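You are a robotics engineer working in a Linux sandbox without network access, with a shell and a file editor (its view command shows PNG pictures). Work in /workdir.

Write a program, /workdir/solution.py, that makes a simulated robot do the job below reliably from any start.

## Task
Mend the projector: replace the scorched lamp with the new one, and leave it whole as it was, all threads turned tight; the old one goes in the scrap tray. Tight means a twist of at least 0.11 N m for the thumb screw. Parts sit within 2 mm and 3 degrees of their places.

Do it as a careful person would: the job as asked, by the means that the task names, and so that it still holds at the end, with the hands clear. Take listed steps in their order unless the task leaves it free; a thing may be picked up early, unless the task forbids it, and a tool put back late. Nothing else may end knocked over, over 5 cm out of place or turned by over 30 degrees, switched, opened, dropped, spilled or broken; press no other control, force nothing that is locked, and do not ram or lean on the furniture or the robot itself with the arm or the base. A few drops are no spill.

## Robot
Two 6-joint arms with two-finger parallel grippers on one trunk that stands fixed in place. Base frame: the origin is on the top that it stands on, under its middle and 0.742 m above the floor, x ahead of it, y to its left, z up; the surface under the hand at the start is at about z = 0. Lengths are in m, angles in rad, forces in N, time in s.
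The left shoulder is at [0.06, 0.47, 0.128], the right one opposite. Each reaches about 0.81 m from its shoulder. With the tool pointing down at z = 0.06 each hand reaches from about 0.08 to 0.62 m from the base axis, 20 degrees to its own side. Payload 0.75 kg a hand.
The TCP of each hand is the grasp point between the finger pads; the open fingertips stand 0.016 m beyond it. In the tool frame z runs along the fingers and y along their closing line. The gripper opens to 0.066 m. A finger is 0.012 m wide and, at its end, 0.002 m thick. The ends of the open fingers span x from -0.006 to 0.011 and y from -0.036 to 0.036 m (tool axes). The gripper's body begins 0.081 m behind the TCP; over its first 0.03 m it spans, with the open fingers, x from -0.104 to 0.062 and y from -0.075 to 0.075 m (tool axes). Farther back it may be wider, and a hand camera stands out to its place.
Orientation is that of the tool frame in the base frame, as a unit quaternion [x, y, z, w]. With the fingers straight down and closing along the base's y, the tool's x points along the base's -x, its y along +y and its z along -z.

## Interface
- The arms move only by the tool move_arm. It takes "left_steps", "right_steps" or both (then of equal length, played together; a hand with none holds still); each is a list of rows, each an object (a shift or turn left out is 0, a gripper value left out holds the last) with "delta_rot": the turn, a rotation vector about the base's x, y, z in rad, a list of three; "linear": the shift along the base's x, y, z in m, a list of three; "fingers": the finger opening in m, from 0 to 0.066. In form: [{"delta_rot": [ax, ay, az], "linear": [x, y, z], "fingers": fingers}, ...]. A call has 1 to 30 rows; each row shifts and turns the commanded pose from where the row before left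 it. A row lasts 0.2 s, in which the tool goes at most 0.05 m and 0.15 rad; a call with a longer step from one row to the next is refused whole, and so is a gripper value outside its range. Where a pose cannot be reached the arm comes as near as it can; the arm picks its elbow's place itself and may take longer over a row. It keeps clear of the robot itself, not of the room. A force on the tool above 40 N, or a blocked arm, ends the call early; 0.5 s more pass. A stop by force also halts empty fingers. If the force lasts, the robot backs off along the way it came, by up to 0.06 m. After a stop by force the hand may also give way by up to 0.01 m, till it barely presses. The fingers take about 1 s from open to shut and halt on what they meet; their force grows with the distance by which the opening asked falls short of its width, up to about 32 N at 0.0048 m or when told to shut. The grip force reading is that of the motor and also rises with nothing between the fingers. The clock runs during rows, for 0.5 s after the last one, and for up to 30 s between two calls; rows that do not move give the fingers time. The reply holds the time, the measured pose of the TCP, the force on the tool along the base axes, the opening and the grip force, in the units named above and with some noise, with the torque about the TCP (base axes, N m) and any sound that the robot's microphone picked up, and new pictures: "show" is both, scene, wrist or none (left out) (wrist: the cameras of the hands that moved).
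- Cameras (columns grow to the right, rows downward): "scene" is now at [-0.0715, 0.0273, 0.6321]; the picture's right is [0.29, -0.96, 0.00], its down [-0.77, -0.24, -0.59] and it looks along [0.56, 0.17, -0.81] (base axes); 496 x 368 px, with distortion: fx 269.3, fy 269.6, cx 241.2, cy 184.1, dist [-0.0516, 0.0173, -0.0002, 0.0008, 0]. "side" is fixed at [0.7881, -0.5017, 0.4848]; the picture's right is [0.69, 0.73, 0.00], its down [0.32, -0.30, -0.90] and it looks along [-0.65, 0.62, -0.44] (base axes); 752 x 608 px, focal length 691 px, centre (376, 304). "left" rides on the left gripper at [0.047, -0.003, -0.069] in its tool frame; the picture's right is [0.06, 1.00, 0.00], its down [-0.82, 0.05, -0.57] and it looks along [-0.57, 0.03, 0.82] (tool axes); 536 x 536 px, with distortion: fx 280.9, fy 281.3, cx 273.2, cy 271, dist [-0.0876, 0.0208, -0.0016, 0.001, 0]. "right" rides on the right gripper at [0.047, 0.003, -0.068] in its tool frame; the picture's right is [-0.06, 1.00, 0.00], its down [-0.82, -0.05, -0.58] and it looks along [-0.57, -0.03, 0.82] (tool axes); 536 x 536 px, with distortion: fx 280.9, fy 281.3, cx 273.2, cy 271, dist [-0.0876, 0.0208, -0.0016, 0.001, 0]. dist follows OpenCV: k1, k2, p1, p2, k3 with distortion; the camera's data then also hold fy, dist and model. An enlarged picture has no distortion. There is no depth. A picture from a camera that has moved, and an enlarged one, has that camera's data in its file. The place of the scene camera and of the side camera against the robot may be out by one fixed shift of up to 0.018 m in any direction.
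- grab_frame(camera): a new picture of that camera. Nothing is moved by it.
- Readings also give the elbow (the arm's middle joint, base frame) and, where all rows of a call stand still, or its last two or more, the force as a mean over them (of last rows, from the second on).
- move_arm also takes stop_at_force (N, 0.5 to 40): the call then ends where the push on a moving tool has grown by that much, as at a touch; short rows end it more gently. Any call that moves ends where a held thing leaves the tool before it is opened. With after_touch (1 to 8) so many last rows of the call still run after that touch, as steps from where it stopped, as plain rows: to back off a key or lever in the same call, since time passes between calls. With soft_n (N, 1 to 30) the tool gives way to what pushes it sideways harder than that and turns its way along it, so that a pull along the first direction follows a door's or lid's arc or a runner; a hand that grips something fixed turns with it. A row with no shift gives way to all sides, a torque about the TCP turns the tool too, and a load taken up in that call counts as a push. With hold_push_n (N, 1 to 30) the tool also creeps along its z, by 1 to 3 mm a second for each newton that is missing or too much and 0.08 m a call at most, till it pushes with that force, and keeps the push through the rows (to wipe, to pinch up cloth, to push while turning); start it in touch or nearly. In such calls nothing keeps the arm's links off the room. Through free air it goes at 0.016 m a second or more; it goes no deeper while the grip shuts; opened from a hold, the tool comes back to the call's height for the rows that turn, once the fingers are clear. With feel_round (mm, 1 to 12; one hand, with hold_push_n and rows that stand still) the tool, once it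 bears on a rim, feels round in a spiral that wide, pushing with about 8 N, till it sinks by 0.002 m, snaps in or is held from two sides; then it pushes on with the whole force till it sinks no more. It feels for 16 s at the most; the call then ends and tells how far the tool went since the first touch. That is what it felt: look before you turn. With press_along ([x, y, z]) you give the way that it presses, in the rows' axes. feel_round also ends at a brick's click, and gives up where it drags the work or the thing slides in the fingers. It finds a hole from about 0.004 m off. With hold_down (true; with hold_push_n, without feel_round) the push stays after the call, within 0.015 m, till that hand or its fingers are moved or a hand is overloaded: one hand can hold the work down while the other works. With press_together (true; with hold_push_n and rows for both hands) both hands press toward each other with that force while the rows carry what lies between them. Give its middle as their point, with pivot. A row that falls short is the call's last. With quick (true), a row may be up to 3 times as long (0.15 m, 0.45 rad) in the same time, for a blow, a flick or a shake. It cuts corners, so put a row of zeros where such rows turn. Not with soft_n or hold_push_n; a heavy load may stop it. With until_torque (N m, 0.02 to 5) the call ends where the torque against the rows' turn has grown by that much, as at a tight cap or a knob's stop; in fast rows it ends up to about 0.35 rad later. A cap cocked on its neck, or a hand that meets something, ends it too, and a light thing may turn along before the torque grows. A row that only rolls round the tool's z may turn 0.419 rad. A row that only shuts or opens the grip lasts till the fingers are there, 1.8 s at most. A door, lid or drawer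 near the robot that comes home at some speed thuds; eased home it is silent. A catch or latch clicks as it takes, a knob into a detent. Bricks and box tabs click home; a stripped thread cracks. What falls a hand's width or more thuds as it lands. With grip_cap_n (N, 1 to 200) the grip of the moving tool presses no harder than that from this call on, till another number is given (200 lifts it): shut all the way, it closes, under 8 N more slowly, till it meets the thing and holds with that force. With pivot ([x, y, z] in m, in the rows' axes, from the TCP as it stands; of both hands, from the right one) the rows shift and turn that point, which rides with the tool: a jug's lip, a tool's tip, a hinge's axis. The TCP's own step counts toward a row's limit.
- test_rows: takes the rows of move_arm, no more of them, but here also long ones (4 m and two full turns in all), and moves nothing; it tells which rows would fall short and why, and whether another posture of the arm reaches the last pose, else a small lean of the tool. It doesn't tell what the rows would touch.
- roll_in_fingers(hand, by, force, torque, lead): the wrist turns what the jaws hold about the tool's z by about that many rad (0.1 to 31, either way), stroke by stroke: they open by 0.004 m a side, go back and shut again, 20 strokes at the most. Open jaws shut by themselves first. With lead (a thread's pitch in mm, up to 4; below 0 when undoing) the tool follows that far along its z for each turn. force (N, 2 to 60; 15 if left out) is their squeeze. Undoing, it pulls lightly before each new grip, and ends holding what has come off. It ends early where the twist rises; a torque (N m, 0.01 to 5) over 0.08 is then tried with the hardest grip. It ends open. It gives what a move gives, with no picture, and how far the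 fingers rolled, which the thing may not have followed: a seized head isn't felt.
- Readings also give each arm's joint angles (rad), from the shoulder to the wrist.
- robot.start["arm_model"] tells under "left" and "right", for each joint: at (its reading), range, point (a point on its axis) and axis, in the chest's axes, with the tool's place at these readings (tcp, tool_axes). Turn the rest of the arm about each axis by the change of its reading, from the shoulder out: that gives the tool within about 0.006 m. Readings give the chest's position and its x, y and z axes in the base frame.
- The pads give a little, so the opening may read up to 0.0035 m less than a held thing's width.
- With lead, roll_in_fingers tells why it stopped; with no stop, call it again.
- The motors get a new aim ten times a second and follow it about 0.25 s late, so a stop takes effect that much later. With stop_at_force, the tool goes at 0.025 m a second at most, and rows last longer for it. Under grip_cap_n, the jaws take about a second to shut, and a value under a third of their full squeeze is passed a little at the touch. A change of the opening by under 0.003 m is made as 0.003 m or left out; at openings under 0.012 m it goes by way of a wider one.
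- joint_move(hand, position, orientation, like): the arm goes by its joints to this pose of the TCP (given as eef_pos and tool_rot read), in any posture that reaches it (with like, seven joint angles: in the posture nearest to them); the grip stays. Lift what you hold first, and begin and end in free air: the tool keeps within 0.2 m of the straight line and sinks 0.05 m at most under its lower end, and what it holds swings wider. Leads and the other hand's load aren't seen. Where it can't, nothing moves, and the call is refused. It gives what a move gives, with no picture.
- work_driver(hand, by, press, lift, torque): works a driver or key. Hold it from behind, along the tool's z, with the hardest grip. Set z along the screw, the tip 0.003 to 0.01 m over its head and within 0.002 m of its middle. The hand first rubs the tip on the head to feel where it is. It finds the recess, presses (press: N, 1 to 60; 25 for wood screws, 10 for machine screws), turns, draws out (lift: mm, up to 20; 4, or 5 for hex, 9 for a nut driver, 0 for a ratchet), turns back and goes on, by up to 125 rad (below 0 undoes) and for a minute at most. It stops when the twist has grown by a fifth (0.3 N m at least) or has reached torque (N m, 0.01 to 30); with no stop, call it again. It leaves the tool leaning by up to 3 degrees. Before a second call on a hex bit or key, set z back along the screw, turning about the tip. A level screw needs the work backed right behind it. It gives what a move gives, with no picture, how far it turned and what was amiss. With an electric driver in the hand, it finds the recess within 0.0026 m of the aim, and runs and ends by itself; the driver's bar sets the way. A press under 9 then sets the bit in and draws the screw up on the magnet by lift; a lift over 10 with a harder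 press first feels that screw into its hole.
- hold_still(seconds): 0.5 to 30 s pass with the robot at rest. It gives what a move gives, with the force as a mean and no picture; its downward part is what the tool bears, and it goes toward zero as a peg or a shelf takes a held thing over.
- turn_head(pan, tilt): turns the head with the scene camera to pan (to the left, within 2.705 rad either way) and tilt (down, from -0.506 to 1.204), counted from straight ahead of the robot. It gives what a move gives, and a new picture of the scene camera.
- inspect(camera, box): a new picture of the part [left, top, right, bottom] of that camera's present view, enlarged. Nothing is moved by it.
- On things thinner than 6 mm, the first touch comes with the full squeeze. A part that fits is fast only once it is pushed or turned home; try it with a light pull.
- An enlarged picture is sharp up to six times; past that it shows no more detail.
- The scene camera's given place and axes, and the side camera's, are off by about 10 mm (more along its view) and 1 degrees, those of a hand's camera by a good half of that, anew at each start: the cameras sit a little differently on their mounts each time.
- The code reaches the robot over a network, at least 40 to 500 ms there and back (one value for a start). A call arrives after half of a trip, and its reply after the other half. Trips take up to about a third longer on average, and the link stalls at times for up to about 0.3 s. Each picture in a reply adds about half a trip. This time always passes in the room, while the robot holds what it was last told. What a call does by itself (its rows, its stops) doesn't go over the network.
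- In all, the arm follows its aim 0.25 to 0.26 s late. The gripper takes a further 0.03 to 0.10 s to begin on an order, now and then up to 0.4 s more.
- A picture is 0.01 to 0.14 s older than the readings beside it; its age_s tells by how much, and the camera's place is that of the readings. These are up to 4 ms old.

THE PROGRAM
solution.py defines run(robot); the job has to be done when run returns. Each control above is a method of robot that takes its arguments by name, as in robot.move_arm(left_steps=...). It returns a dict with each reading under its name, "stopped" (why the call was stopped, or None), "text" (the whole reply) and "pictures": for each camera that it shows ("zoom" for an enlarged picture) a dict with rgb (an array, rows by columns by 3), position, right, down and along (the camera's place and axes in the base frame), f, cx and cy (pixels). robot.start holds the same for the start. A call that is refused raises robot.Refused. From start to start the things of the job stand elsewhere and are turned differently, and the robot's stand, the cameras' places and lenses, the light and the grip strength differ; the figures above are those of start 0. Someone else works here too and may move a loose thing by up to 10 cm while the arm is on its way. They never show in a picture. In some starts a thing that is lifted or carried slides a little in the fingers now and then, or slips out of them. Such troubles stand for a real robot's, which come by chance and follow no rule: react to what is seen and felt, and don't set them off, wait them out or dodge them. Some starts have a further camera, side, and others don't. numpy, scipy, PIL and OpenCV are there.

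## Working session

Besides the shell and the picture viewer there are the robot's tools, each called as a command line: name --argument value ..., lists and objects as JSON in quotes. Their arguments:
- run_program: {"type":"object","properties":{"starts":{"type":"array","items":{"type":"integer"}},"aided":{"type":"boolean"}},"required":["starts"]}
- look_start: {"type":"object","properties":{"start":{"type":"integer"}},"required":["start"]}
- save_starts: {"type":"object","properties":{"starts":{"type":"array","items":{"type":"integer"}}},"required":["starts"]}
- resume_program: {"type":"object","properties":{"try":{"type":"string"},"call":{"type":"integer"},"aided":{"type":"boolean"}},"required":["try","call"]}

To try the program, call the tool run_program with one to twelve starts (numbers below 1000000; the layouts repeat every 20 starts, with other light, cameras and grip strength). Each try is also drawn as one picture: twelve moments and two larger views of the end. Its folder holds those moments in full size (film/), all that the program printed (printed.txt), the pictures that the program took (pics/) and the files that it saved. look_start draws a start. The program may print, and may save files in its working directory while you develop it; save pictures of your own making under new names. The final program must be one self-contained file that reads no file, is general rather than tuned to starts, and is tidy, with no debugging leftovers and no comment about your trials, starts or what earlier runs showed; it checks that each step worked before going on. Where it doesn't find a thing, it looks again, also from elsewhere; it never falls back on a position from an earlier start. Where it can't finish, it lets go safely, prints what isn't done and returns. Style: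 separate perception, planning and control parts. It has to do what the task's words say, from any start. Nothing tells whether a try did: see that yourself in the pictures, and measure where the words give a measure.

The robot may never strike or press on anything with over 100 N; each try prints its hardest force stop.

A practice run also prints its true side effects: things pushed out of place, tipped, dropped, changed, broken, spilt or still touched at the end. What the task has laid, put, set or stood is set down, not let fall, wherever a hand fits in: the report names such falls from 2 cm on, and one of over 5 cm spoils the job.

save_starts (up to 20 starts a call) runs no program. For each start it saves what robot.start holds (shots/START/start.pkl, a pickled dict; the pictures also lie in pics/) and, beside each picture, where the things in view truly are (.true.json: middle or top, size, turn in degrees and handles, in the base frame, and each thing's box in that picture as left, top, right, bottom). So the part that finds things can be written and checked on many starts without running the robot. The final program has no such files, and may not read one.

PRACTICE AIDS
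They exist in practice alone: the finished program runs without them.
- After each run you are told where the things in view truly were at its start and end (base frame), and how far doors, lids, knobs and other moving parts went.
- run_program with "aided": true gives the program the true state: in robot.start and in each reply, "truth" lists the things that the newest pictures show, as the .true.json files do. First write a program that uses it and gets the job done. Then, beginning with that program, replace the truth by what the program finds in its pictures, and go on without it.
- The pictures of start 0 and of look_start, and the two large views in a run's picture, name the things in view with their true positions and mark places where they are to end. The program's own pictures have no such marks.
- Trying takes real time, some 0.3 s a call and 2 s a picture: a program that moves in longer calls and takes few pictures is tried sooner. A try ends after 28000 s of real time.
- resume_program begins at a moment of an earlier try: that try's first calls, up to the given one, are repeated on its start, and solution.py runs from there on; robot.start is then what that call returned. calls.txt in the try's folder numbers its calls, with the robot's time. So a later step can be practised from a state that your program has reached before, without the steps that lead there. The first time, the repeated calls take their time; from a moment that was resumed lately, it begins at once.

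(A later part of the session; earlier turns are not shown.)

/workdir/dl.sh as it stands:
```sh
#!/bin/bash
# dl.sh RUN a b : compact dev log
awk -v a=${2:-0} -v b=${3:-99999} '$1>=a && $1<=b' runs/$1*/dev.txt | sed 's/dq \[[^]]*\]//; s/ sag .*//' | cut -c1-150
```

```bash
cd /workdir && ls && wc -l src/*.py && cat build.py && ./dl.sh 051 | tail -120
```

```text
__pycache__
ana1.py
ana2.py
build.py
dev.py
devtail.py
dl.sh
e1.py
e2.py
e3.py
e_ramp.py
ed.py
exp.py
fitbay.py
fitfing.py
fitlamp.py
fitproj.py
h_dith.py
h_drop.py
h_drop2.py
h_free.py
h_light.py
h_tap.py
h_tight.py
mdl.py
mk_exp.py
mont.py
old
pics
proj.pkl
runs
shots
solution.py
src
st_back.pkl
st_cov.pkl
st_loose.pkl
st_open.pkl
st_r.pkl
st_t1.pkl
start0
t18.py
t_all.py
t_col.py
t_cov.py
t_foot.py
t_show.py
t_tips.py
t_weak.py
t_weak2.py
tbias.py
tcmd.py
tcov.py
tdyn.py
tfind.py
tl1.py
tl2.py
tlabel.py
tlabel2.py
tlamp.py
tlead.py
tloc.py
tlog.py
tmask.py
tplan.py
trec.py
tscrew.py
v
x_eject.py
xv.py
   76 src/a_head.py
  325 src/b_fit.py
  112 src/c_shapes.py
  186 src/d_find.py
  336 src/e_plan.py
  276 src/f_arm.py
  663 src/g_job.py
 1974 total
import sys,glob
s=''.join(open(f).read() for f in sorted(glob.glob('/workdir/src/*.py')))
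if len(sys.argv)>1:
    cfg=eval('dict('+sys.argv[1]+')')
    if 'state' in cfg:
        cfg['state']=glob.glob('/workdir/runs/'+cfg['state']+'*')[0]; cfg.setdefault('first',int(cfg['state'].split('state_')[1].split('_')[0]));print(cfg['state'])
    if 'hook' in cfg: cfg['hook']=open(cfg['hook']).read()
    s+=open('/workdir/devtail.py').read().replace('__CFG__',repr(cfg))
open('/workdir/solution.py','w').write(s);compile(s,'solution.py','exec');print(len(s.splitlines()),'lines')
 319   552   spot l new lamp True 0.79/243 d [-0.4 -0.3 -0.2][ 0. -0. -0.1]  
 321   554   spot l new lamp True 0.78/233 d [-0.4 -0.2 -0. ][-0.  0. -0.1]  
 324   558   closed 0.012 0.0114
 325   565   travel l [ 0.265 -0.048  0.199] miss [ 3.2 10.  20.4] 7s
 326   565   spot l new lamp True 0.87/172 d [-0.4 0.2 -7.1][-0.2 -0. -0.6]  
 326   565   spot l projector True 0.97/244 d [15.8 -6.2 -0.4][ 0.2 0.5 -0.1]  
 326   565   off [16.4  6.1] z 55.3
 328   567   spot l new lamp True 0.83/166 d [-0. 0. 0.][-0.1 0.1 -0. ]  
 328   567   off [2.9 4.6] z 65.5
 331   570   spot l new lamp True 0.88/184 d [ 0. -0. -4.4][-0.1 0.  0.1]  
 331   570   off [1.7 8.2] z 52.9
 333   572   spot l new lamp True 0.87/173 d [ 0.  0. -0.1][ 0.2 0. -0. ]  
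 333   572   off [1.1 1.7] z 59.5
 333   572   aim 8 1.1
 335   574   spot l new lamp True 0.87/183 d [ 0. -0.1 0. ][-0.4 -0.1 0.1]  
 337   577   spot l new lamp True 0.84/171 d [-0. -0. 0.][-0.3 -0. -0. ]  
 340   583   push -4.0 True moved [-0.4 0.3 -1. ][ 0.1 0.1 -0. ] F [0.6, -3.0, 0.2] 0.0114
 341   584   push -8.0 True moved [-0.5 0.8 -1. ][ 0.2 0.2 -0. ] F [2.5, -8.0, 3.0] 0.0114
 342   586   push -12.0 True moved [-0.2 0. -1.6][ 0. -0. 0.] F [3.5, -10.8, 3.2] 0.0114
 343   587   push -16.0 True moved [ 0.1 0.7 -1.9][ 0.1 0.1 -0. ] F [4.1, -12.6, 10.1] 0.0114
 344   588   push -20.0 True moved [-0.1 -0.1 -0.7][-0.2 -0. -0.1] F [1.3, -6.0, 10.6] 0.0114
 345   590   push -24.0 True moved [0. 0. 0.][-0.1 -0.1 0. ] F [3.9, -10.2, 14.8] 0.0114
 346   591    ! move_arm {'heard': 'snap'}
 346   591   push -28.0 True moved [ 0.6 -0.4 -0.9][-0.2 -0.2 0. ] F [6.5, -16.0, 21.2] 0.0114
 350   595   spot l new lamp True 0.55/148 d [ 1.1 -1.2 0.2][-0.1 0.3 0.4]  local [ 0.1 -0. -25.5][-0.9 0.4 0.2]
 350   595 STEP 7 put the cover back
 351   599   travel l [0.242 0.112 0.231] miss [ 1.4  6.7 12.9] 4s
 352   599   spot l cover True 0.97/381 d [ 0.1 -0.1 -0.1][-0.1 0. -0. ]  local [-38.9 164.9  4.7][ 0.7 -0.4 -45.1]
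 353   602   travel l [0.267 0.136 0.231] miss [1.6 0.9 6.3] 3s
 354   602   spot l cover True 0.97/369 d [ 1.2 -0.2 -2.7][-0.1 -0.3 -0.1]  local [-37.7 164.6  2.1][ 0.8 -0.7 -45.3]
 354   602   spot screw 1 1.00/27 [ 0.8 0.3 -1.3][-0.1 -0.5 0. ]
 355   605   travel l [0.219 0.089 0.23 ] miss [1.  1.  5.7] 3s
 356   605   spot l cover True 0.96/394 d [-0.8 -0.  2.2][-0.2 0.3 0.1]  local [-38.5 164.6  4.2][ 0.4 -0.5 -45.2]
 356   605   spot screw -1 1.00/29 [ 0.4 0.5 -0.7][-0.5 -0.2 0. ]
 356   605  pick cover 0.012 lean 8 [243.4 111.5 111.1][ 0.2 -0.7 -45.6]
 357   610   travel l [0.254 0.123 0.178] miss [ 0.9  0.7 14.9] 5s
 358   610   spot l cover True 0.96/290 d [ 0.6 0.5 -0.1][ 0.2 -0.1 -0.2]  local [-37.9 165.1  4.2][ 0.6 -0.5 -45.3]
 360   611   spot l cover True 0.95/259 d [-0.1 0.  0.1][-0. 0. -0.]  local [-38. 165.1  4.2][ 0.6 -0.5 -45.3]
 362   613   spot l cover True 0.92/230 d [-0.1 -0.1 0.1][-0. -0.  0.1]  local [-38. 165.1  4.3][ 0.6 -0.6 -45.3]
 364   616   closed 0.012 0.0111
 366   621   travel l [ 0.277 -0.043  0.15 ] miss [ 2.8  0.1 12.5] 3s
 367   621   spot l cover True 0.94/184 d [-0.7 -0.5 0.1][ 0.1 0.1 -0.2]  
 367   621   off [4.9 9.4] z 22.8
 369   623   spot l cover True 0.93/181 d [0. 0. 0.][-0. -0. 0.]  
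 369   623   off [1.7 3.4] z 17.1
 372   626   spot l cover True 0.91/178 d [ 0. 0. -0.][ 0.1 0.1 -0. ]  
 372   626   off [1.1 5.2] z 9.4
 374   627   spot l cover True 0.92/179 d [-0. -0.  0.1][-0.1 -0.4 0. ]  
 374   627   off [1.1 0.3] z 14.2
 374   627   aim 8 1.1
 377   630   spot l cover True 0.90/176 d [ 0.  0. -0.2][0.1 0.3 0. ]  
 377   630   off [2.4 0.5] z 9.6
 379   632   spot l cover True 0.90/174 d [-0. -0.  0.1][-0.1 -0.3 -0. ]  
 379   632   off [2.4 3.7] z 17.5
 381   634   spot l cover True 0.93/181 d [ 0.  0. -0.1][ 0.  0.2 -0. ]  
 381   634   off [1.2 5.9] z 19.5
 384   637   spot l cover True 0.90/176 d [ 0. -0. -0.][0.1 0. 0. ]  
 384   637   off [0.6 3.7] z 10.7
 386   639   spot l cover True 0.64/122 d [0.3 0. 1.6][ 0. -1.3 -0. ]  
 386   639   off [2.9 2.7] z 11.8
 389   642   spot l cover True 0.91/177 d [-0.3 -0. -1.6][ 0.  1.4 -0. ]  
 389   642   off [0.7 1.2] z 13.0
 389   642   aim 11 0.7
 391   644   spot l cover True 0.92/180 d [-0. -0. -0.][-0. -0.1 0. ]  
 391   644   off [1.2 2.7] z 7.5
 391   644   met 25 [[-0.9, 0.1, -2.7], [-1.2, 0.1, -2.4]]
 395   651   travel l [ 0.269 -0.029  0.223] miss [1.3 1.5 3.3] 3s
 396   651   spot l projector True 0.95/305 d [ 1. -0.4 2.2][0.4 0.8 0.3]  
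 396   651   spot l cover True 0.99/407 d [-0.  0.4 -1.7][-0.2 -1. -0.5]  local [-0.  0.4 -1.7][-0.2 -1. -0.5]
 396   651 STEP 8 tighten the left screw
 398   655   travel l [0.27  0.003 0.223] miss [1.9 0.4 9.1] 2s
 399   655   spot l cover True 1.00/394 d [-0.1 -0.  0.2][-0.1 0.3 -0. ]  local [-0.1 0.3 -1.5][-0.3 -0.7 -0.5]
 399   655   spot screw 1 0.86/25 [ 0.3 -0.8 3.1][ 0.9 -0.1 0. ]
 400   658   travel l [0.281 0.001 0.158] miss [ 1.7  4.  15.5] 3s
 402   660   spot l projector True 0.93/220 d [-1.1 0.3 -2. ][-0.8 -1. -0.4]  
 402   660   screw 1 24.83
 414   678   screw 1 24.43
 424   694   screw 1 23.68
 430   701   settle 6 [0.6 0.6 9.1]
 438   714   screw 1 22.93
 448   730   screw 1 22.3
 458   749   screw 1 21.54
 463   755   settle 5 [0.9 2.  3.3]
 471   772   screw 1 20.8
 475   782    ! move_arm {'stopped': 'stopped in row 26 (left hand): the torque grew by the amount asked; the commanded pose is now the measured one'}
 475   782   roll 5.7 False -0.16
 479   787   screw 1 20.13
 489   797   roll 0.05 True 0.249
 490   798   roll 0.05 True 0.232
 491   799   roll 0.05 True 0.273
 492   800   roll -0.03 True -0.014
 494   803 STEP 9 tighten the right screw
 495   808   travel l [0.33 0.47 0.25] miss [ 3.5  6.4 35.1] 5s
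 497   814   travel r [ 0.279 -0.084  0.225] miss [4.3 5.3 9. ] 5s
 498   814   spot r projector True 0.99/400 d [-14.8  1.4  0.7][ 0.3 0.9 -0. ]  
 498   814   spot r cover True 1.00/390 d [0.2 0.4 0.2][ 0.1 -0.  0.5]  local [ 0.1 0.8 -1.3][-0.2 -0.7 0. ]
 498   814   spot screw -1 1.00/25 [ 0.1 -0.  1.4][ 1.3 -0.1 0. ]
 499   817   travel r [ 0.265 -0.105  0.157] miss [1.2 1.9 4.9] 4s
 501   820   screw -1 25.33
 512   836   screw -1 24.73
 521   851   screw -1 23.96
 532   868   screw -1 23.35
 540   882   screw -1 22.68
 548   897   screw -1 21.94
 557   916   screw -1 21.32
 560   927    ! move_arm {'stopped': 'stopped in row 26 (right hand): the torque grew by the amount asked; the commanded pose is now the measured one'
 560   927   roll 5.68 False -0.135
 564   932   screw -1 20.65
 569   938   settle 5 [0.3 2.1 5.2]
 572   941   roll 0.05 True 0.126
 573   942   roll 0.05 True 0.145
 574   942   roll 0.05 True 0.186
 575   943   roll 0.05 True 0.202
 576   944   roll 0.05 True 0.232
 577   945   roll 0.05 True 0.216
 578   946   roll -0.03 True 0.026
 581   950 STEP 10 take the hands clear
 583   962   travel r [ 0.33 -0.47  0.25] miss [ 2.2  1.1 43.6] 12s
 583   962 >>> The projector is mended.
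 583   962 >>> END t 962 cpu 24
```

```bash
cd /workdir && cat src/a_head.py src/b_fit.py
```

```text
"""Replace a projector's scorched lamp with two soft arms, guided by the hand cameras."""
from itertools import chain, islice, repeat

import cv2
import numpy as np
from scipy import ndimage
from scipy.optimize import least_squares
from scipy.spatial import ConvexHull
from scipy.spatial.transform import Rotation

MM = 0.001
X, Y, Z = np.eye(3)


# ----------------------------------------------------------------------------------------------
# Geometry: a pose is a 4 x 4 matrix
# ----------------------------------------------------------------------------------------------

def unit(v):
    return np.asarray(v, float) / np.linalg.norm(v)


def pose(rot=None, at=(0, 0, 0)):
    out = np.eye(4)
    if rot is not None:
        out[:3, :3] = rot
    out[:3, 3] = at
    return out


def shift(x=0.0, y=0.0, z=0.0):
    return pose(at=(x, y, z))


def turn(rotvec):
    return pose(cv2.Rodrigues(np.asarray(rotvec, float))[0])


def inv(p):
    return pose(p[:3, :3].T, -p[:3, :3].T @ p[:3, 3])


def apply(p, points):
    return np.asarray(points, float) @ p[:3, :3].T + p[:3, 3]


def rotvec(rot):
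    return Rotation.from_matrix(rot[:3, :3]).as_rotvec()


def gap(a, b):
    """Shift and turn, along the outer axes, that take pose a to pose b."""
    return np.r_[b[:3, 3] - a[:3, 3], rotvec(b[:3, :3] @ a[:3, :3].T)]


def moved(p, step):
    """Pose p shifted, and turned about its own origin, by a step along the outer axes."""
    return pose(turn(step[3:])[:3, :3] @ p[:3, :3], p[:3, 3] + step[:3])


def wrap(angle):
    return (angle + np.pi) % (2 * np.pi) - np.pi


def heading(v):
    return np.arctan2(v[1], v[0])


def angle_between(a, b):
    return np.arccos(np.clip(unit(a) @ unit(b), -1, 1))


def upended(up):
    """The least turn that makes the direction up point upward."""
    axis = np.cross(up, Z)
    return turn(axis / max(np.linalg.norm(axis), 1e-9) * angle_between(up, Z))


# ----------------------------------------------------------------------------------------------
# Perception: fitting the edges of a known shape to pictures
# ----------------------------------------------------------------------------------------------

# Channels of a picture. STARK is the brightness, damped so that only strong edges count.
LIGHT, STARK, BLUE, GREEN, YELLOW, RED, WARM = CHANNELS = range(7)


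class Picture:
    """One camera picture with its lens, its reported pose and colour channels to find edges in."""

    def __init__(self, data):
        self.rgb = np.asarray(data["rgb"], np.float32)
        self.height, self.width = self.rgb.shape[:2]
        self.focal = np.array([data["f"], data.get("fy", data["f"])], float)
        self.centre = np.array([data["cx"], data["cy"]], float) - 0.5
        self.dist = np.array(data.get("dist", np.zeros(5)), float)
        axes = np.column_stack([data["right"], data["down"], data["along"]])
        self.reported = pose(Rotation.from_matrix(axes).as_matrix(), data["position"])
        r, g, b = np.moveaxis(self.rgb, 2, 0)
        self.channels = [(r + g + b) / 3, (r + g + b) / 18, b.copy(), 2 * (g - (r + b) / 2) - np.abs(r - b) / 2,
                         np.minimum(r, g) - b, r - np.maximum(g, b), 2 * r - b]
        self._cache = {}

    def project(self, points):
        """Pixels of points given in the camera's frame."""
        depth = np.maximum(points[..., 2], 1e-4)
        x, y = np.clip(points[..., 0] / depth, -3, 3), np.clip(points[..., 1] / depth, -3, 3)
        k1, k2, p1, p2, k3 = self.dist
        r2 = x * x + y * y
        gain = 1 + r2 * (k1 + r2 * (k2 + r2 * k3))
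        return self.centre + self.focal * np.stack(
            [x * gain + 2 * p1 * x * y + p2 * (r2 + 2 * x * x),
             y * gain + 2 * p2 * x * y + p1 * (r2 + 2 * y * y)], -1)

    def rays(self, pixels):
        """Directions of pixels in the camera's frame."""
        pixels = np.atleast_2d(np.asarray(pixels, float))
        rays = np.c_[(pixels - self.centre) / self.focal, np.ones(len(pixels))]
        for _ in range(8):
            rays[:, :2] += (pixels - self.project(rays)) / self.focal
        return rays

    def inside(self, pixels, margin=2):
        return np.all((pixels > margin) & (pixels < [self.width - 1 - margin, self.height - 1 - margin]), -1)

    def smooth(self, channel, blur):
        if (channel, blur) not in self._cache:
            self._cache[channel, blur] = cv2.GaussianBlur(self.channels[channel], (0, 0), blur)
        return self._cache[channel, blur]

    def sample(self, channel, pixels, blur=0.6):
        pixels = np.asarray(pixels, np.float32).reshape(-1, *np.shape(pixels)[-2:])
        return cv2.remap(self.smooth(channel, blur), pixels[..., 0].copy(), pixels[..., 1].copy(),
                         cv2.INTER_LINEAR, borderMode=cv2.BORDER_REPLICATE)

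    def slopes(self, blur):
        """For each channel the direction in which it rises; the length saturates at 1 on clear edges."""
        if ("slopes", blur) not in self._cache:
            floor = (self.smooth(LIGHT, 2 * blur) + 25) * 0.05 / blur
            out = []
            for channel in CHANNELS:
                dy, dx = np.gradient(self.smooth(channel, blur))
                out.append(np.dstack([dx, dy]) / np.sqrt(dx * dx + dy * dy + floor * floor)[..., None])
            self._cache["slopes", blur] = np.pad(np.array(out), [(0, 0), (1, 1), (1, 1), (0, 0)])
        return self._cache["slopes", blur]


class Shape:
    """Edge points of a rigid thing, and convex blocks that hide what lies behind them.

    Each edge point holds its place, its tangent, the side on which its colour channel is higher and
    the normals of the two faces that meet there; it shows when just one of these faces the camera.
    Shapes are drawn in millimetres and kept in metres.
    """

    def __init__(self, *parts):
        self.edges = np.concatenate([np.zeros((0, 5, 3))] + [p.edges for p in parts])
        self.channel = np.concatenate([np.zeros(0, int)] + [p.channel for p in parts])
        self.blocks = [block for p in parts for block in p.blocks]

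    def placed(self, where):
        out = Shape(self)
        out.edges = self.edges @ where[:3, :3].T
        out.edges[:, 0] += where[:3, 3]
        out.blocks = [block @ inv(where) for block in self.blocks]
        return out

    def bare(self, margin=0.0):
        """The blocks alone, grown by a margin, for a thing that only stands in the way."""
        out = Shape()
        out.blocks = [block - [0, 0, 0, margin] for block in self.blocks]
        return out

    def showing(self, eye):
        """Which edge points are seen from the point eye."""
        view = eye - self.edges[:, 0]
        view /= np.linalg.norm(view, axis=1, keepdims=True)
        facing = np.einsum("nkj,nj->nk", self.edges[:, 3:], view)
        seen = (facing[:, 0] > 1e-6) != (facing[:, 1] > 1e-6)
        seen[seen] = ~self.hides(self.edges[seen, 0], eye)
        return seen

    def hides(self, points, eye):
        """Which points lie behind a block, seen from the point eye."""
        hidden = np.zeros(len(points), bool)
        for block in self.blocks:
            at_point = points @ block[:, :3].T + block[:, 3] + 0.05 * MM
            at_eye = block[:, :3] @ eye + block[:, 3] + 0.05 * MM
            with np.errstate(divide="ignore", invalid="ignore"):
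                crossing = at_point / (at_point - at_eye)
            enters = np.where(at_point > 0, np.where(at_eye > 0, np.inf, crossing), 0).max(1)
            leaves = np.where((at_point <= 0) & (at_eye > 0), crossing, 1).min(1)
            hidden |= enters < leaves
        return hidden


def line(a, b, side, channel, faces=(Z, (0, 0, 0)), step=2.0, trim=0.0):
    """An edge from a to b whose channel is higher toward side."""
    a, b = np.asarray(a, float), np.asarray(b, float)
    length = np.linalg.norm(b - a)
    count = max(1, int((length - 2 * trim) / step + 0.37))
    out = Shape()
    out.edges = np.tile([a, unit(b - a), unit(side), faces[0], faces[1]], (count, 1, 1))
    out.edges[:, 0] = MM * (a + np.outer(trim + (np.arange(count) + 0.5) / count * (length - 2 * trim), unit(b - a)))
    out.channel = np.full(count, channel)
    return out


def patch(corners, channel, higher_inside, step=2.0, trim=0.0):
    """The border of a flat printed patch; the corners run anticlockwise, seen from outside."""
    corners = np.asarray(corners, float)
    normal = unit(np.cross(corners[1] - corners[0], corners[2] - corners[1]))
    sign = 1 if higher_inside else -1
    return Shape(*[line(a, b, sign * np.cross(normal, b - a), channel, (normal, np.zeros(3)), step, trim)
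                   for a, b in zip(corners, np.roll(corners, -1, 0))])


def block(corners):
    out = Shape()
    out.blocks = [np.unique(ConvexHull(MM * np.asarray(corners, float)).equations.round(7), axis=0)]
    return out


def solid(rings, channel, higher_inside, step=2.0, skip_foot=False):
    """The outline of a convex body stacked from level, anticlockwise rings of corners."""
    rings = np.asarray(rings, float)
    ahead = np.roll(rings, -1, 1)
    walls = np.cross(ahead[:-1] - rings[:-1], rings[1:] - rings[:-1])
    walls /= np.linalg.norm(walls, axis=2, keepdims=True)
    count = rings.shape[1]
    layers = np.concatenate([np.tile(-Z, (1, count, 1)), walls, np.tile(Z, (1, count, 1))])
    sign = -1 if higher_inside else 1
    parts = [block(rings.reshape(-1, 3))]
    for k in range(len(rings)):
        for i in range(count):
            if k or not skip_foot:
                faces = layers[k, i], layers[k + 1, i]
                parts.append(line(rings[k, i], ahead[k, i], sign * sum(faces), channel, faces, step))
            if k + 1 < len(rings):
                faces = walls[k, i - 1], walls[k, i]
                parts.append(line(rings[k, i], rings[k + 1, i], sign * sum(faces), channel, faces, step))
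    return Shape(*parts)


def rectangle(x0, x1, y0, y1, z, radius=0.0, cuts=4):
    """Anticlockwise corners of a level rectangle, rounded if a radius is given."""
    corners = []
    for k, (x, y) in enumerate([(x1 - radius, y1 - radius), (x0 + radius, y1 - radius),
                                (x0 + radius, y0 + radius), (x1 - radius, y0 + radius)]):
        for a in (k + np.linspace(0, 1, cuts + 1 if radius else 1)) * np.pi / 2:
            corners.append((x + radius * np.cos(a), y + radius * np.sin(a), z))
    return np.array(corners)


def circle(x, y, z, radius, cuts=24):
    a = (np.arange(cuts) + 0.5) * 2 * np.pi / cuts
    return np.c_[x + radius * np.cos(a), y + radius * np.sin(a), np.full(cuts, z)]


class View:
    """A picture, the pose of its camera in some frame, and what stands in the way in that frame."""

    def __init__(self, picture, camera, obstacles=None):
        self.picture, self.camera = picture, camera
        self.obstacles = obstacles or Shape()

    def pixels(self, points):
        return self.picture.project(apply(inv(self.camera), points))

    def on_level(self, pixels, height):
        """Where the rays of pixels meet a level plane."""
        rays = self.picture.rays(pixels) @ self.camera[:3, :3].T
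        return self.camera[:3, 3] + rays * ((height - self.camera[2, 3]) / rays[:, 2:])

    def outline(self, shape, where):
        """Indices, pixels and picture normals (toward the higher side) of the edge points in sight."""
        eye = self.camera[:3, 3]
        index = np.flatnonzero(shape.showing(apply(inv(where), eye)))
        to_camera = inv(self.camera) @ where
        points = apply(to_camera, shape.edges[index, 0])
        tangent, side = np.moveaxis(shape.edges[index, 1:3] @ to_camera[:3, :3].T, 1, 0)
        pixels = self.picture.project(points)
        along = self.picture.project(points + 1e-4 * tangent) - pixels
        normals = along[:, ::-1] * [1, -1] / (np.linalg.norm(along, axis=1, keepdims=True) + 1e-12)
        normals *= np.sign(np.sum(normals * (self.picture.project(points + 1e-4 * side) - pixels), 1))[:, None]
        broadside = np.linalg.norm(np.cross(points, tangent), axis=1) / np.linalg.norm(points, axis=1)
        thinned = index * 0.618 % 1 < 1.3 * broadside      # foreshortened edges would count for too much
        keep = thinned & (points[:, 2] > 0.01) & self.picture.inside(pixels)
        keep[keep] = ~self.obstacles.hides(apply(where, shape.edges[index[keep], 0]), eye)
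        return index[keep], pixels[keep], normals[keep]

    def offsets(self, channels, pixels, normals, reach):
        """How far along each normal the clearest rising edge lies, and a weight for its clearness."""
        steps = np.arange(-reach - 1, reach + 1.01, 0.5)
        along = normals[:, None, ::-1] * [1, -1]
        profile = np.zeros((len(pixels), len(steps)))
        for channel in np.unique(channels):
            pick = channels == channel
            across = pixels[pick, None] + normals[pick, None] * steps[:, None]
            profile[pick] = sum(self.picture.sample(channel, across + k * along[pick]) for k in (-1, 0, 1)) / 3
        rise = profile[:, 2:] - profile[:, :-2]
        steps = steps[1:-1]
        peaks = np.where((rise[:, 1:-1] >= rise[:, :-2]) & (rise[:, 1:-1] > rise[:, 2:]), rise[:, 1:-1], 0)
        best = 1 + np.argmax(peaks * (1 - 0.6 * (steps[1:-1] / reach) ** 2), 1)
        rows = np.arange(len(pixels))
        before, top, after = rise[rows, best - 1], rise[rows, best], rise[rows, best + 1]
        fine = np.clip(0.5 * (after - before) / np.maximum(2 * top - before - after, 1e-6), -0.5, 0.5)
        contrast = peaks[rows, best - 1] / (self.picture.sample(LIGHT, pixels, 2.0)[0] + 25)
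        return steps[best] + 0.5 * fine, np.clip((contrast - 0.025) / 0.04, 0, 1)

    def best_shift(self, shape, where, reach, blur=1.5):
        """Score and size of the picture shift within reach that best lays the outline on edges."""
        index, pixels, normals = self.outline(shape, where)
        if len(index) < 10:
            return -1.0, np.zeros(2)
        thin = slice(None, None, max(1, len(index) // 200))
        channels, pixels, normals = shape.channel[index[thin]], pixels[thin], normals[thin]
        steps = np.arange(-int(reach / blur), int(reach / blur) + 1) * blur
        u = np.clip(np.rint(pixels[:, :1] + steps).astype(int) + 1, 0, self.picture.width + 1)
        v = np.clip(np.rint(pixels[:, 1:] + steps).astype(int) + 1, 0, self.picture.height + 1)
        slopes = self.picture.slopes(blur)[channels[:, None, None], v[:, :, None], u[:, None, :]]
        scores = np.mean(np.maximum(np.einsum("nvuk,nk->nvu", slopes, normals.astype(np.float32)), 0) ** 3, 0)
        row, column = np.unravel_index(np.argmax(scores), scores.shape)
        return scores[row, column], np.array([steps[column], steps[row]])


class Fit:
    """A fitted pose, with the share and count of edge points that agree with it.

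    firmness is that share again, among the points that pin the pose down in its least confirmed direction.
    """

    def __init__(self, where, share=0.0, count=0.0, firmness=0.0):
        self.pose, self.share, self.count, self.firmness = where, share, count, firmness
        self.merit = share * np.sqrt(count)

    def good(self, share=0.6, count=35):
        return self.share >= share and self.count >= count


def nudged(where, step):
    """A pose shifted and turned along its own axes."""
    return where @ pose(turn(step[3:])[:3, :3], step[:3])


def refine(views, shape, start, slack, reaches=(8, 5, 3, 2, 2), prior=None):
    """Pose of a shape near start that lays its edges on the pictures' edges.

    slack holds how far the pose may be expected to shift and turn from prior along its own axes.
    """
    where, prior = start, start if prior is None else prior
    stiffness = np.diag(1 / np.asarray(slack, float) ** 2)
    for reach in reaches:
        rows, misses, weights = [], [], []
        for view in views:
            index, pixels, normals = view.outline(shape, where)
            if len(index) == 0:
                continue
            miss, weight = view.offsets(shape.channel[index], pixels, normals, reach)
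            points = shape.edges[index, 0]
            pull = np.stack([np.sum((view.pixels(apply(where, points + 1e-5 * axis)) - pixels) * normals, 1) / 1e-5
                             for axis in np.eye(3)], 1)
            rows.append(np.c_[pull, np.cross(points, pull)])
            misses.append(miss)
            weights.append(weight)
        if not rows:
            return Fit(start)
        rows, misses, weights = np.concatenate(rows), np.concatenate(misses), np.concatenate(weights)
        drift = inv(prior) @ where
        drift = np.r_[drift[:3, 3], rotvec(drift)]
        step = np.zeros(6)
        for width in np.geomspace(1.5 * reach, max(0.5 * reach, 1.0), 6):
            trust = weights * np.maximum(1 - ((misses - rows @ step) / width) ** 2, 0) ** 2
            normal = rows.T @ (rows * trust[:, None]) + stiffness
            step = np.linalg.solve(normal, rows.T @ (trust * misses) - stiffness @ drift)
        where = nudged(where, step)
    agree = weights * (np.abs(misses - rows @ step) < 0.8)
    confirmed = np.linalg.solve(rows.T @ rows + stiffness, rows.T @ (rows * agree[:, None]) + stiffness)
    return Fit(where, agree.mean(), agree.sum(), np.linalg.eigvals(confirmed).real.min())


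def swung(view, where, shift_px):
    """A pose swung about the camera so that its picture moves by about shift_px."""
    tilt = shift_px / view.picture.focal
    return view.camera @ turn([-tilt[1], tilt[0], 0]) @ inv(view.camera) @ where


def slid(view, where, shift_px):
    """A pose slid level so that its picture moves by shift_px."""
    start = view.pixels(where[:3, 3])
    return pose(where[:3, :3], view.on_level(start + shift_px, where[2, 3])[0])


def search(views, shape, guesses, slack, reach, move=swung, keep=3, blur=1.5, prior=None):
    """The best fit from several guessed poses, each first shifted by up to reach pixels."""
    scored = []
    for guess in guesses:
        score, shift_px = views[0].best_shift(shape, guess, reach, blur)
        scored.append((score, move(views[0], guess, shift_px)))
    scored.sort(key=lambda item: -item[0])
    fits = [refine(views, shape, start, slack, prior=prior) for _, start in scored[:keep]]
    return max(fits, key=lambda fit: fit.merit)
```

```bash
cd /workdir && cat src/c_shapes.py src/d_find.py
```

```text
# ----------------------------------------------------------------------------------------------
# Perception: the shapes of the fingers and of the job's things
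# ----------------------------------------------------------------------------------------------

TOP = 0.107            # height of the projector's top; its frame lies there, in the middle of the lamp bay
TRAY_FLOOR = 0.004
LAMP_HOME = -0.025     # a seated lamp's top against the projector's top
LIP = 0.003            # the cover's lip stands this far below its plate
SCREW_Y = 0.056        # the screws sit this far to either side of the bay's middle
SCREW_HOME = 0.021     # height of a screw's top over the cover's underside when it sits right down
SCREW_HANG = 0.010     # how far its tip then stands out below the cover
SCREW_HEAD = 0.0215    # its head's width
SCREW_NECK = 0.023     # a screw's frame lies on its axis, this far below its top
CASE = (-70, 140, -93, 197)                            # the projector's outline, mm
LAMP_BOX = np.array([[-29.6, -38.8, -56], [29.6, 38.8, 0]]) * MM


def box(x0, x1, y0, y1, z0, z1):
    return block(np.r_[rectangle(x0, x1, y0, y1, z0), rectangle(x0, x1, y0, y1, z1)])


def finger_edges(opening):
    """The straight edges of both fingers that the hand's camera sees, in the tool frame."""
    parts, faces = [], (unit([1, 0, -1]), np.zeros(3))
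    for s in (-1, 1):
        near, far, root, ridge, shoulder = [
            (x, s * (opening / 2 / MM + y), z) for x, y, z in
            [(6.75, 0.1, 16), (-1.75, 0, 15.8), (-25.3, 6.54, -48), (8.44, 2.7, 14), (15.2, 17.56, -20)]]
        parts += [line(near, far, Z, STARK, faces, 0.5, 1.0), line(far, root, -X - s * Y, STARK, faces, 1.5, 1.5),
                  line(ridge, shoulder, X + s * Y + Z, STARK, faces, 1.0)]
    return Shape(*parts)


def gripper_blocks(opening):
    """What the gripper hides from its own camera, in the tool frame."""
    blade = [(-3, -1, 17), (9.5, -1, 17), (9.5, 3.5, 17), (-3, 3.5, 17),
             (-32, 6, -60), (24, 5, -60), (24, 37, -60), (-32, 37, -60)]
    knuckle = [(x, y, z) for x, z in [(20, -38), (27, -50), (27, -75), (-30, -75)] for y in (4, 42)]
    return Shape(box(-104, 25, -80, 80, -100, -75),
                 *[block([(x, s * (opening / 2 / MM + y), z) for x, y, z in corners])
                   for s in (-1, 1) for corners in (blade, knuckle)])


def projector_shape():
    """The projector's top: its warning label, its key panel and its rounded rim."""
    return Shape(
        patch(rectangle(53.1, 86.9, -54.9, 54.9, 0), BLUE, False, trim=1),
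        patch(rectangle(60.1, 119.8, 74.1, 173.6, 0), BLUE, False, trim=1),
        *[patch(circle(88.1, 122.6 + k * 30.7, 1.3, 8.8, 12), BLUE, True, 4) for k in (-1, 0, 1)],
        solid([rectangle(*CASE, -3.5, 15), rectangle(-66.5, 136.5, -89.5, 193.5, 0, 11.5)], BLUE, True, 5))


def lettering_shape():
    """Straight edges of the warning label's big letters; each runs with the yellow to its left."""
    edges = [(75.6, 33.93, 82.5, 33.93), (82.5, 32.32, 77, 32.32), (75.35, 28.6, 75.35, 33.7), (81.5, 22.68, 75.8, 20.61),
             (75.6, 19.22, 82.5, 19.22), (82.5, 11.68, 75.6, 11.68), (82.8, 9.8, 82.8, 6), (77.8, 8.65, 75.6, 8.65),
             (75.3, -7.9, 75.3, -3), (80.5, -20.33, 77.5, -20.33), (75.8, -25.68, 81.5, -24.17), (81.5, -33.93, 75.8, -32.39)]
    return Shape(*[line((x0, y0, 0), (x1, y1, 0), (y0 - y1, x1 - x0, 0), LIGHT, step=1.5) for x0, y0, x1, y1 in edges])


def bay_shape():
    """What the cover hides: the bay's rim and the two brass inserts."""
    rim = rectangle(-30.75, 30.75, -40, 40, 0)
    return Shape(*[line(a, b, Z - unit(np.cross(Z, b - a)), BLUE, (Z, unit(np.cross(Z, b - a))), 2, 4)
                   for a, b in zip(rim, np.roll(rim, -1, 0))],
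                 *[patch(circle(0, s * SCREW_Y / MM, 0.1, 5, 12), BLUE, False) for s in (-1, 1)])


def case_blocks():
    """The projector's body round its bay."""
    x0, x1, y0, y1 = CASE
    return Shape(*[box(*part, -TOP / MM, 0) for part in
                   [(x0, -31, y0, y1), (31, x1, y0, y1), (x0, x1, 40, y1), (x0, x1, y0, -40)]])


def cover_shape():
    """The lamp cover; its frame lies in the middle of the plate's underside."""
    return Shape(
        solid([rectangle(-42, 42, -69.05, 69.05, z, 6.1) for z in (0.1, 2.74)], WARM, False),
        *[patch(rectangle(x - 1.2, x + 1.2, -35, 35, 3.8), LIGHT, False, 4) for x in (-30, -24, -18, 18, 24, 30)],
        box(-6.5, 6.5, -18.5, 18.5, 4, 20.5))


def lamp_marks(tab_channel):
    """A lamp's tab and the marks beside it; its frame lies at the foot of the tab, x away from the lens."""
    tab = [rectangle(-5.9, 5.9, -20.7, 20.7, z, 1.8, 1) for z in (0, 19.3)] + [rectangle(-4, 4, -19, 19, 21.1, 0.7, 1)]
    return Shape(solid(tab, tab_channel, True, 2, skip_foot=True),
                 patch(rectangle(-27.2, -10.2, -28.75, 28.75, 0.1), LIGHT, True, 2, 0.5),
                 patch(rectangle(11, 27, -33.7, 10, 0.1), BLUE, True, 2, 0.5),
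                 patch([(29.7, 16, 0.3), (29.7, 25.3, 0.3), (17.1, 37.9, 0.3), (7.8, 37.9, 0.3)], YELLOW, True, 2, 0.3))


def lamp_shape(tab_channel):
    def ring(z, inset):
        x, y, cut = 29.6 - inset, 38.8 - inset, 13.6 - 0.586 * inset
        return [(x, y - cut, z), (x - cut, y, z), (-x, y, z), (-x, -y, z), (x, -y, z)]

    label = [(29.7, -21.9, -34.5), (29.7, 21.9, -34.5), (29.7, 21.9, -16.5), (29.7, -21.9, -16.5)]
    return Shape(solid([ring(-55.6, 2.6), ring(-52.8, 0), ring(0, 0)], LIGHT, False), lamp_marks(tab_channel),
                 patch(label, STARK, True, 2, 0.5))


PROJECTOR, CASE_BLOCKS, COVER = projector_shape(), case_blocks(), cover_shape()
PROJECTOR_CLOSE_UP = Shape(PROJECTOR, lettering_shape(), bay_shape())
SCREW = solid([circle(0, 0, SCREW_NECK / MM - z, 11.15) for z in (13.1, 2.4)], LIGHT, False)
NEW_LAMP, OLD_LAMP = lamp_shape(GREEN), lamp_shape(RED)
LAMP_FOOT = box(-33, 33, -42, 42, -60, -40)
TRAY = solid([rectangle(-70, 70, -85, 85, z) for z in (0, 28)], RED, True, 4)
TRAY_WALLS = Shape(*[box(*part, 0, 28) for part in
                     [(-70, -67, -85, 85), (67, 70, -85, 85), (-70, 70, -85, -82), (-70, 70, 82, 85)]])


# ----------------------------------------------------------------------------------------------
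# Perception: finding things whose place is not known yet
# ----------------------------------------------------------------------------------------------

LOOSE = np.array([0.03, 0.03, 0.03, 0.1, 0.1, 0.1])     # slack of a fit that may move freely
FLAT = np.array([0.02, 0.02, 0.02, 0.05, 0.05, 0.05])   # slack of a fit near a resting pose


def hand_camera_mount(picture, nominal, opening):
    """The camera's true pose in the tool frame, from how the fingers lie in its picture."""
    def across(view, guess, shift_px):
        return pose(at=guess[:3, 3] + view.camera[:3, :2] @ (shift_px / picture.focal * 0.09))

    guesses = [pose(at=nominal[:3, 2] * depth) for depth in np.arange(-0.021, 0.0211, 0.003)]
    fit = search([View(picture, nominal)], finger_edges(opening), guesses, [0.008, 0.005, 0.008, 0.007, 0.007, 0.007],
                 30, across, prior=np.eye(4))
    return inv(fit.pose) @ nominal, fit


def peaks(view, level, score, size, least=0.3):
    """Places on a level plane where a patch of that size outscores its surroundings, best first."""
    cell = 0.005
    grid = np.stack(np.meshgrid(np.arange(-0.2, 0.65, cell), np.arange(-0.7, 0.75, cell), [level]), -1)[:, :, 0]
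    points = apply(inv(view.camera), grid)
    pixels = view.picture.project(points)
    seen = view.picture.inside(pixels) & (points[..., 2] > 0.6 * np.hypot(points[..., 0], points[..., 1]))
    seen[seen] = ~view.obstacles.hides(grid[seen], view.camera[:3, 3])
    if not seen.any():
        return []
    channels = [view.picture.sample(channel, pixels, 1.0) for channel in CHANNELS]
    values = np.where(seen, score(channels, np.median(channels[LIGHT][seen])), 0).astype(np.float32)
    contrast = ndimage.gaussian_filter(values, 0.3 * size / cell) - 0.7 * ndimage.gaussian_filter(values, size / cell)
    found = (contrast == ndimage.maximum_filter(contrast, int(size / cell))) & (contrast > least)
    return list(grid[found][np.argsort(-contrast[found])])


def is_yellow(channels, usual):
    return channels[YELLOW] > 0.45 * channels[LIGHT] + 10


def is_red(channels, usual):
    return channels[RED] > 0.6 * channels[LIGHT] + 10


def is_dark(channels, usual):
    return (channels[LIGHT] < 0.5 * usual) + 2.0 * (channels[GREEN] > 0.8 * channels[LIGHT] + 15)


def is_bluish(channels, usual):
    blueness = channels[BLUE] / (channels[LIGHT] + 0.1)
    white = np.median(blueness[channels[LIGHT] >= np.percentile(channels[LIGHT], 98)])
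    return (blueness > 1.015 * white) & (channels[LIGHT] < usual) & (channels[LIGHT] > 0.35 * usual)


def spun(at, rots, count, span=2 * np.pi):
    """Poses at a place: each of the orientations, turned about the upright in count steps."""
    return [pose(at=at) @ turn(Z * span * k / count) @ rot for rot in rots for k in range(count)]


def rummage(view, shape, guesses, reach, slack=FLAT):
    """The best fit from guesses that may be reach metres off sideways."""
    scale = view.picture.focal[0] / np.linalg.norm(guesses[0][:3, 3] - view.camera[:3, 3])
    blur = float(np.clip(np.round(0.005 * scale) / 2, 1, 4))
    return search([view], shape, guesses, slack, reach * scale, slid, 5, blur)


def track(view, shape, where, reach, slack=FLAT):
    """The fit of a thing that is expected within reach of a pose."""
    near = refine([view], shape, where, slack)
    if near.good(0.8) and near.firmness > 0.5:
        return near
    guesses = [moved(where, np.r_[0, 0, rise, 0, 0, yaw]) for rise in (0, -0.006, 0.006) for yaw in (0, -0.08, 0.08)]
    far = rummage(view, shape, guesses, reach)
    return far if far.merit > 1.1 * near.merit else near


def best_of(fits, least):
    """The first fit that is clearly right, else the best one that is good enough, else None."""
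    best = None
    for fit in fits:
        if fit.good(least) and (best is None or fit.share > best.share):
            best = fit
        if fit.good(least + 0.15):
            break
    return best


def lamp_height(up):
    """Height of a resting lamp's frame over its support, if its own axis up points upward."""
    return -np.min(LAMP_BOX @ up)


def lamp_rest(up):
    """The pose of a lamp that rests with its own axis up pointing upward, its body's middle over the origin."""
    rest = shift(z=lamp_height(up)) @ upended(up)
    return shift(*-apply(rest, LAMP_BOX.mean(0))[:2]) @ rest


def hanging(side):
    """The pose of a screw that sits right down in its hole, in the cover's frame."""
    return shift(0, side * SCREW_Y, SCREW_HOME - SCREW_NECK)


def screw_rests(cover, side):
    """Poses of a screw in a hole of the cover: upright at several heights, or tipped to any side."""
    hole = cover @ shift(0, side * SCREW_Y, 0.0027)
    tipped = [turn(X * 0.54) @ shift(z=0.002)]
    return [hole @ shift(z=z) for z in (-0.0047, 0, 0.0053)] + [hole @ rest for rest in spun((0, 0, 0), tipped, 16)]


def upward_axis(thing):
    """The thing's own axis that points most nearly upward."""
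    return max([X, -X, Y, -Y, Z, -Z], key=lambda axis: (thing[:3, :3] @ axis)[2])


def levelled(where, height):
    """A pose with its small tilt taken out, at that height."""
    rot = upended(where[:3, :3] @ upward_axis(where))[:3, :3] @ where[:3, :3]
    return pose(rot, np.r_[where[:2, 3], height])


def grounded(view, where, height):
    """A pose seen from afar, levelled and moved along its line of sight to that height."""
    return pose(levelled(where, height)[:3, :3], view.on_level(view.pixels(where[:3, 3]), height)[0])


def over_case(projector, point, margin=0.0):
    """Whether a point lies over the projector."""
    x, y, _ = apply(inv(projector), point) / MM
    return CASE[0] - margin / MM < x < CASE[1] + margin / MM and CASE[2] - margin / MM < y < CASE[3] + margin / MM


def spots_on_supports(view, projector, rise, score, size):
    """Likely places of a thing of that height on the projector or the table, at the height of the support."""
    on_top = [spot for spot in peaks(view, TOP + rise, score, size, 0.15) if over_case(projector, spot, 0.02)]
    on_table = [spot for spot in peaks(view, rise, score, size, 0.15) if not over_case(projector, spot, -0.02)]
    return [spot - rise * Z for spot in on_table[:5] + on_top[:3]]


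def find_projector(view):
    """The projector's pose in a view, or None."""
    fit = best_of((rummage(view, PROJECTOR, spun(spot, [shift(-0.07)], 48), 0.02)
                   for spot in peaks(view, TOP, is_yellow, 0.05, 0.15)[:5]), 0.45)
    return fit and grounded(view, fit.pose, TOP)


def find_tray(view):
    """The tray's pose in a view, or None."""
    fit = best_of((rummage(view, TRAY, spun(spot * [1, 1, 0], [np.eye(4)], 18, np.pi), 0.05)
                   for spot in peaks(view, 0.015, is_red, 0.12, 0.15)[:3]), 0.45)
    return fit and grounded(view, fit.pose, 0.0)


def find_cover(view, closer, projector, before):
    """The cover's pose in a view, or None; as both its ends look alike, it is taken to have turned little."""
    nearby = before[:3, 3] * [1, 1, 0] + rectangle(-35, 35, -35, 35, 0) * MM
    spots = spots_on_supports(view, projector, LIP, is_bluish, 0.09)
    spots += [spot + TOP * Z * over_case(projector, spot) for spot in nearby]
    fit = best_of((rummage(closer(view, spot, 0.11), COVER, spun(spot + LIP * Z, [np.eye(4)], 24, np.pi), 0.04)
                   for spot in spots), 0.45)
    if fit is None:
        return None
    where = fit.pose @ turn(Z * np.pi * (fit.pose[:3, 0] @ before[:3, 0] < 0))
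    return grounded(view, where, LIP + TOP * (where[2, 3] > TOP / 2))


def right_way_round(view, shape, fit, lead=1.0):
    """A lamp's fit, or its twin turned about the tab if that leads by a factor; the outline alone suits both."""
    twin = refine([view], shape, fit.pose @ turn(Z * np.pi), FLAT)
    return twin if twin.merit > lead * fit.merit else fit


def find_lamp(view, closer, projector, shape):
    """A lamp's pose in a view, or None; closer gives a better view round a point."""
    def fit_at(spot):
        near = closer(view, spot + 0.035 * Z, 0.085)
        return right_way_round(near, shape, rummage(near, shape, spun(spot, rests, 24), 0.035))

    rests = [lamp_rest(up) for up in (X, Z, -X, Y, -Y)]
    fit = best_of(map(fit_at, spots_on_supports(view, projector, 0.035, is_dark, 0.07)), 0.45)
    if fit is None:
        return None
    height = lamp_height(upward_axis(fit.pose))
    return grounded(view, fit.pose, height + TOP * (fit.pose[2, 3] - height > TOP / 2))
```

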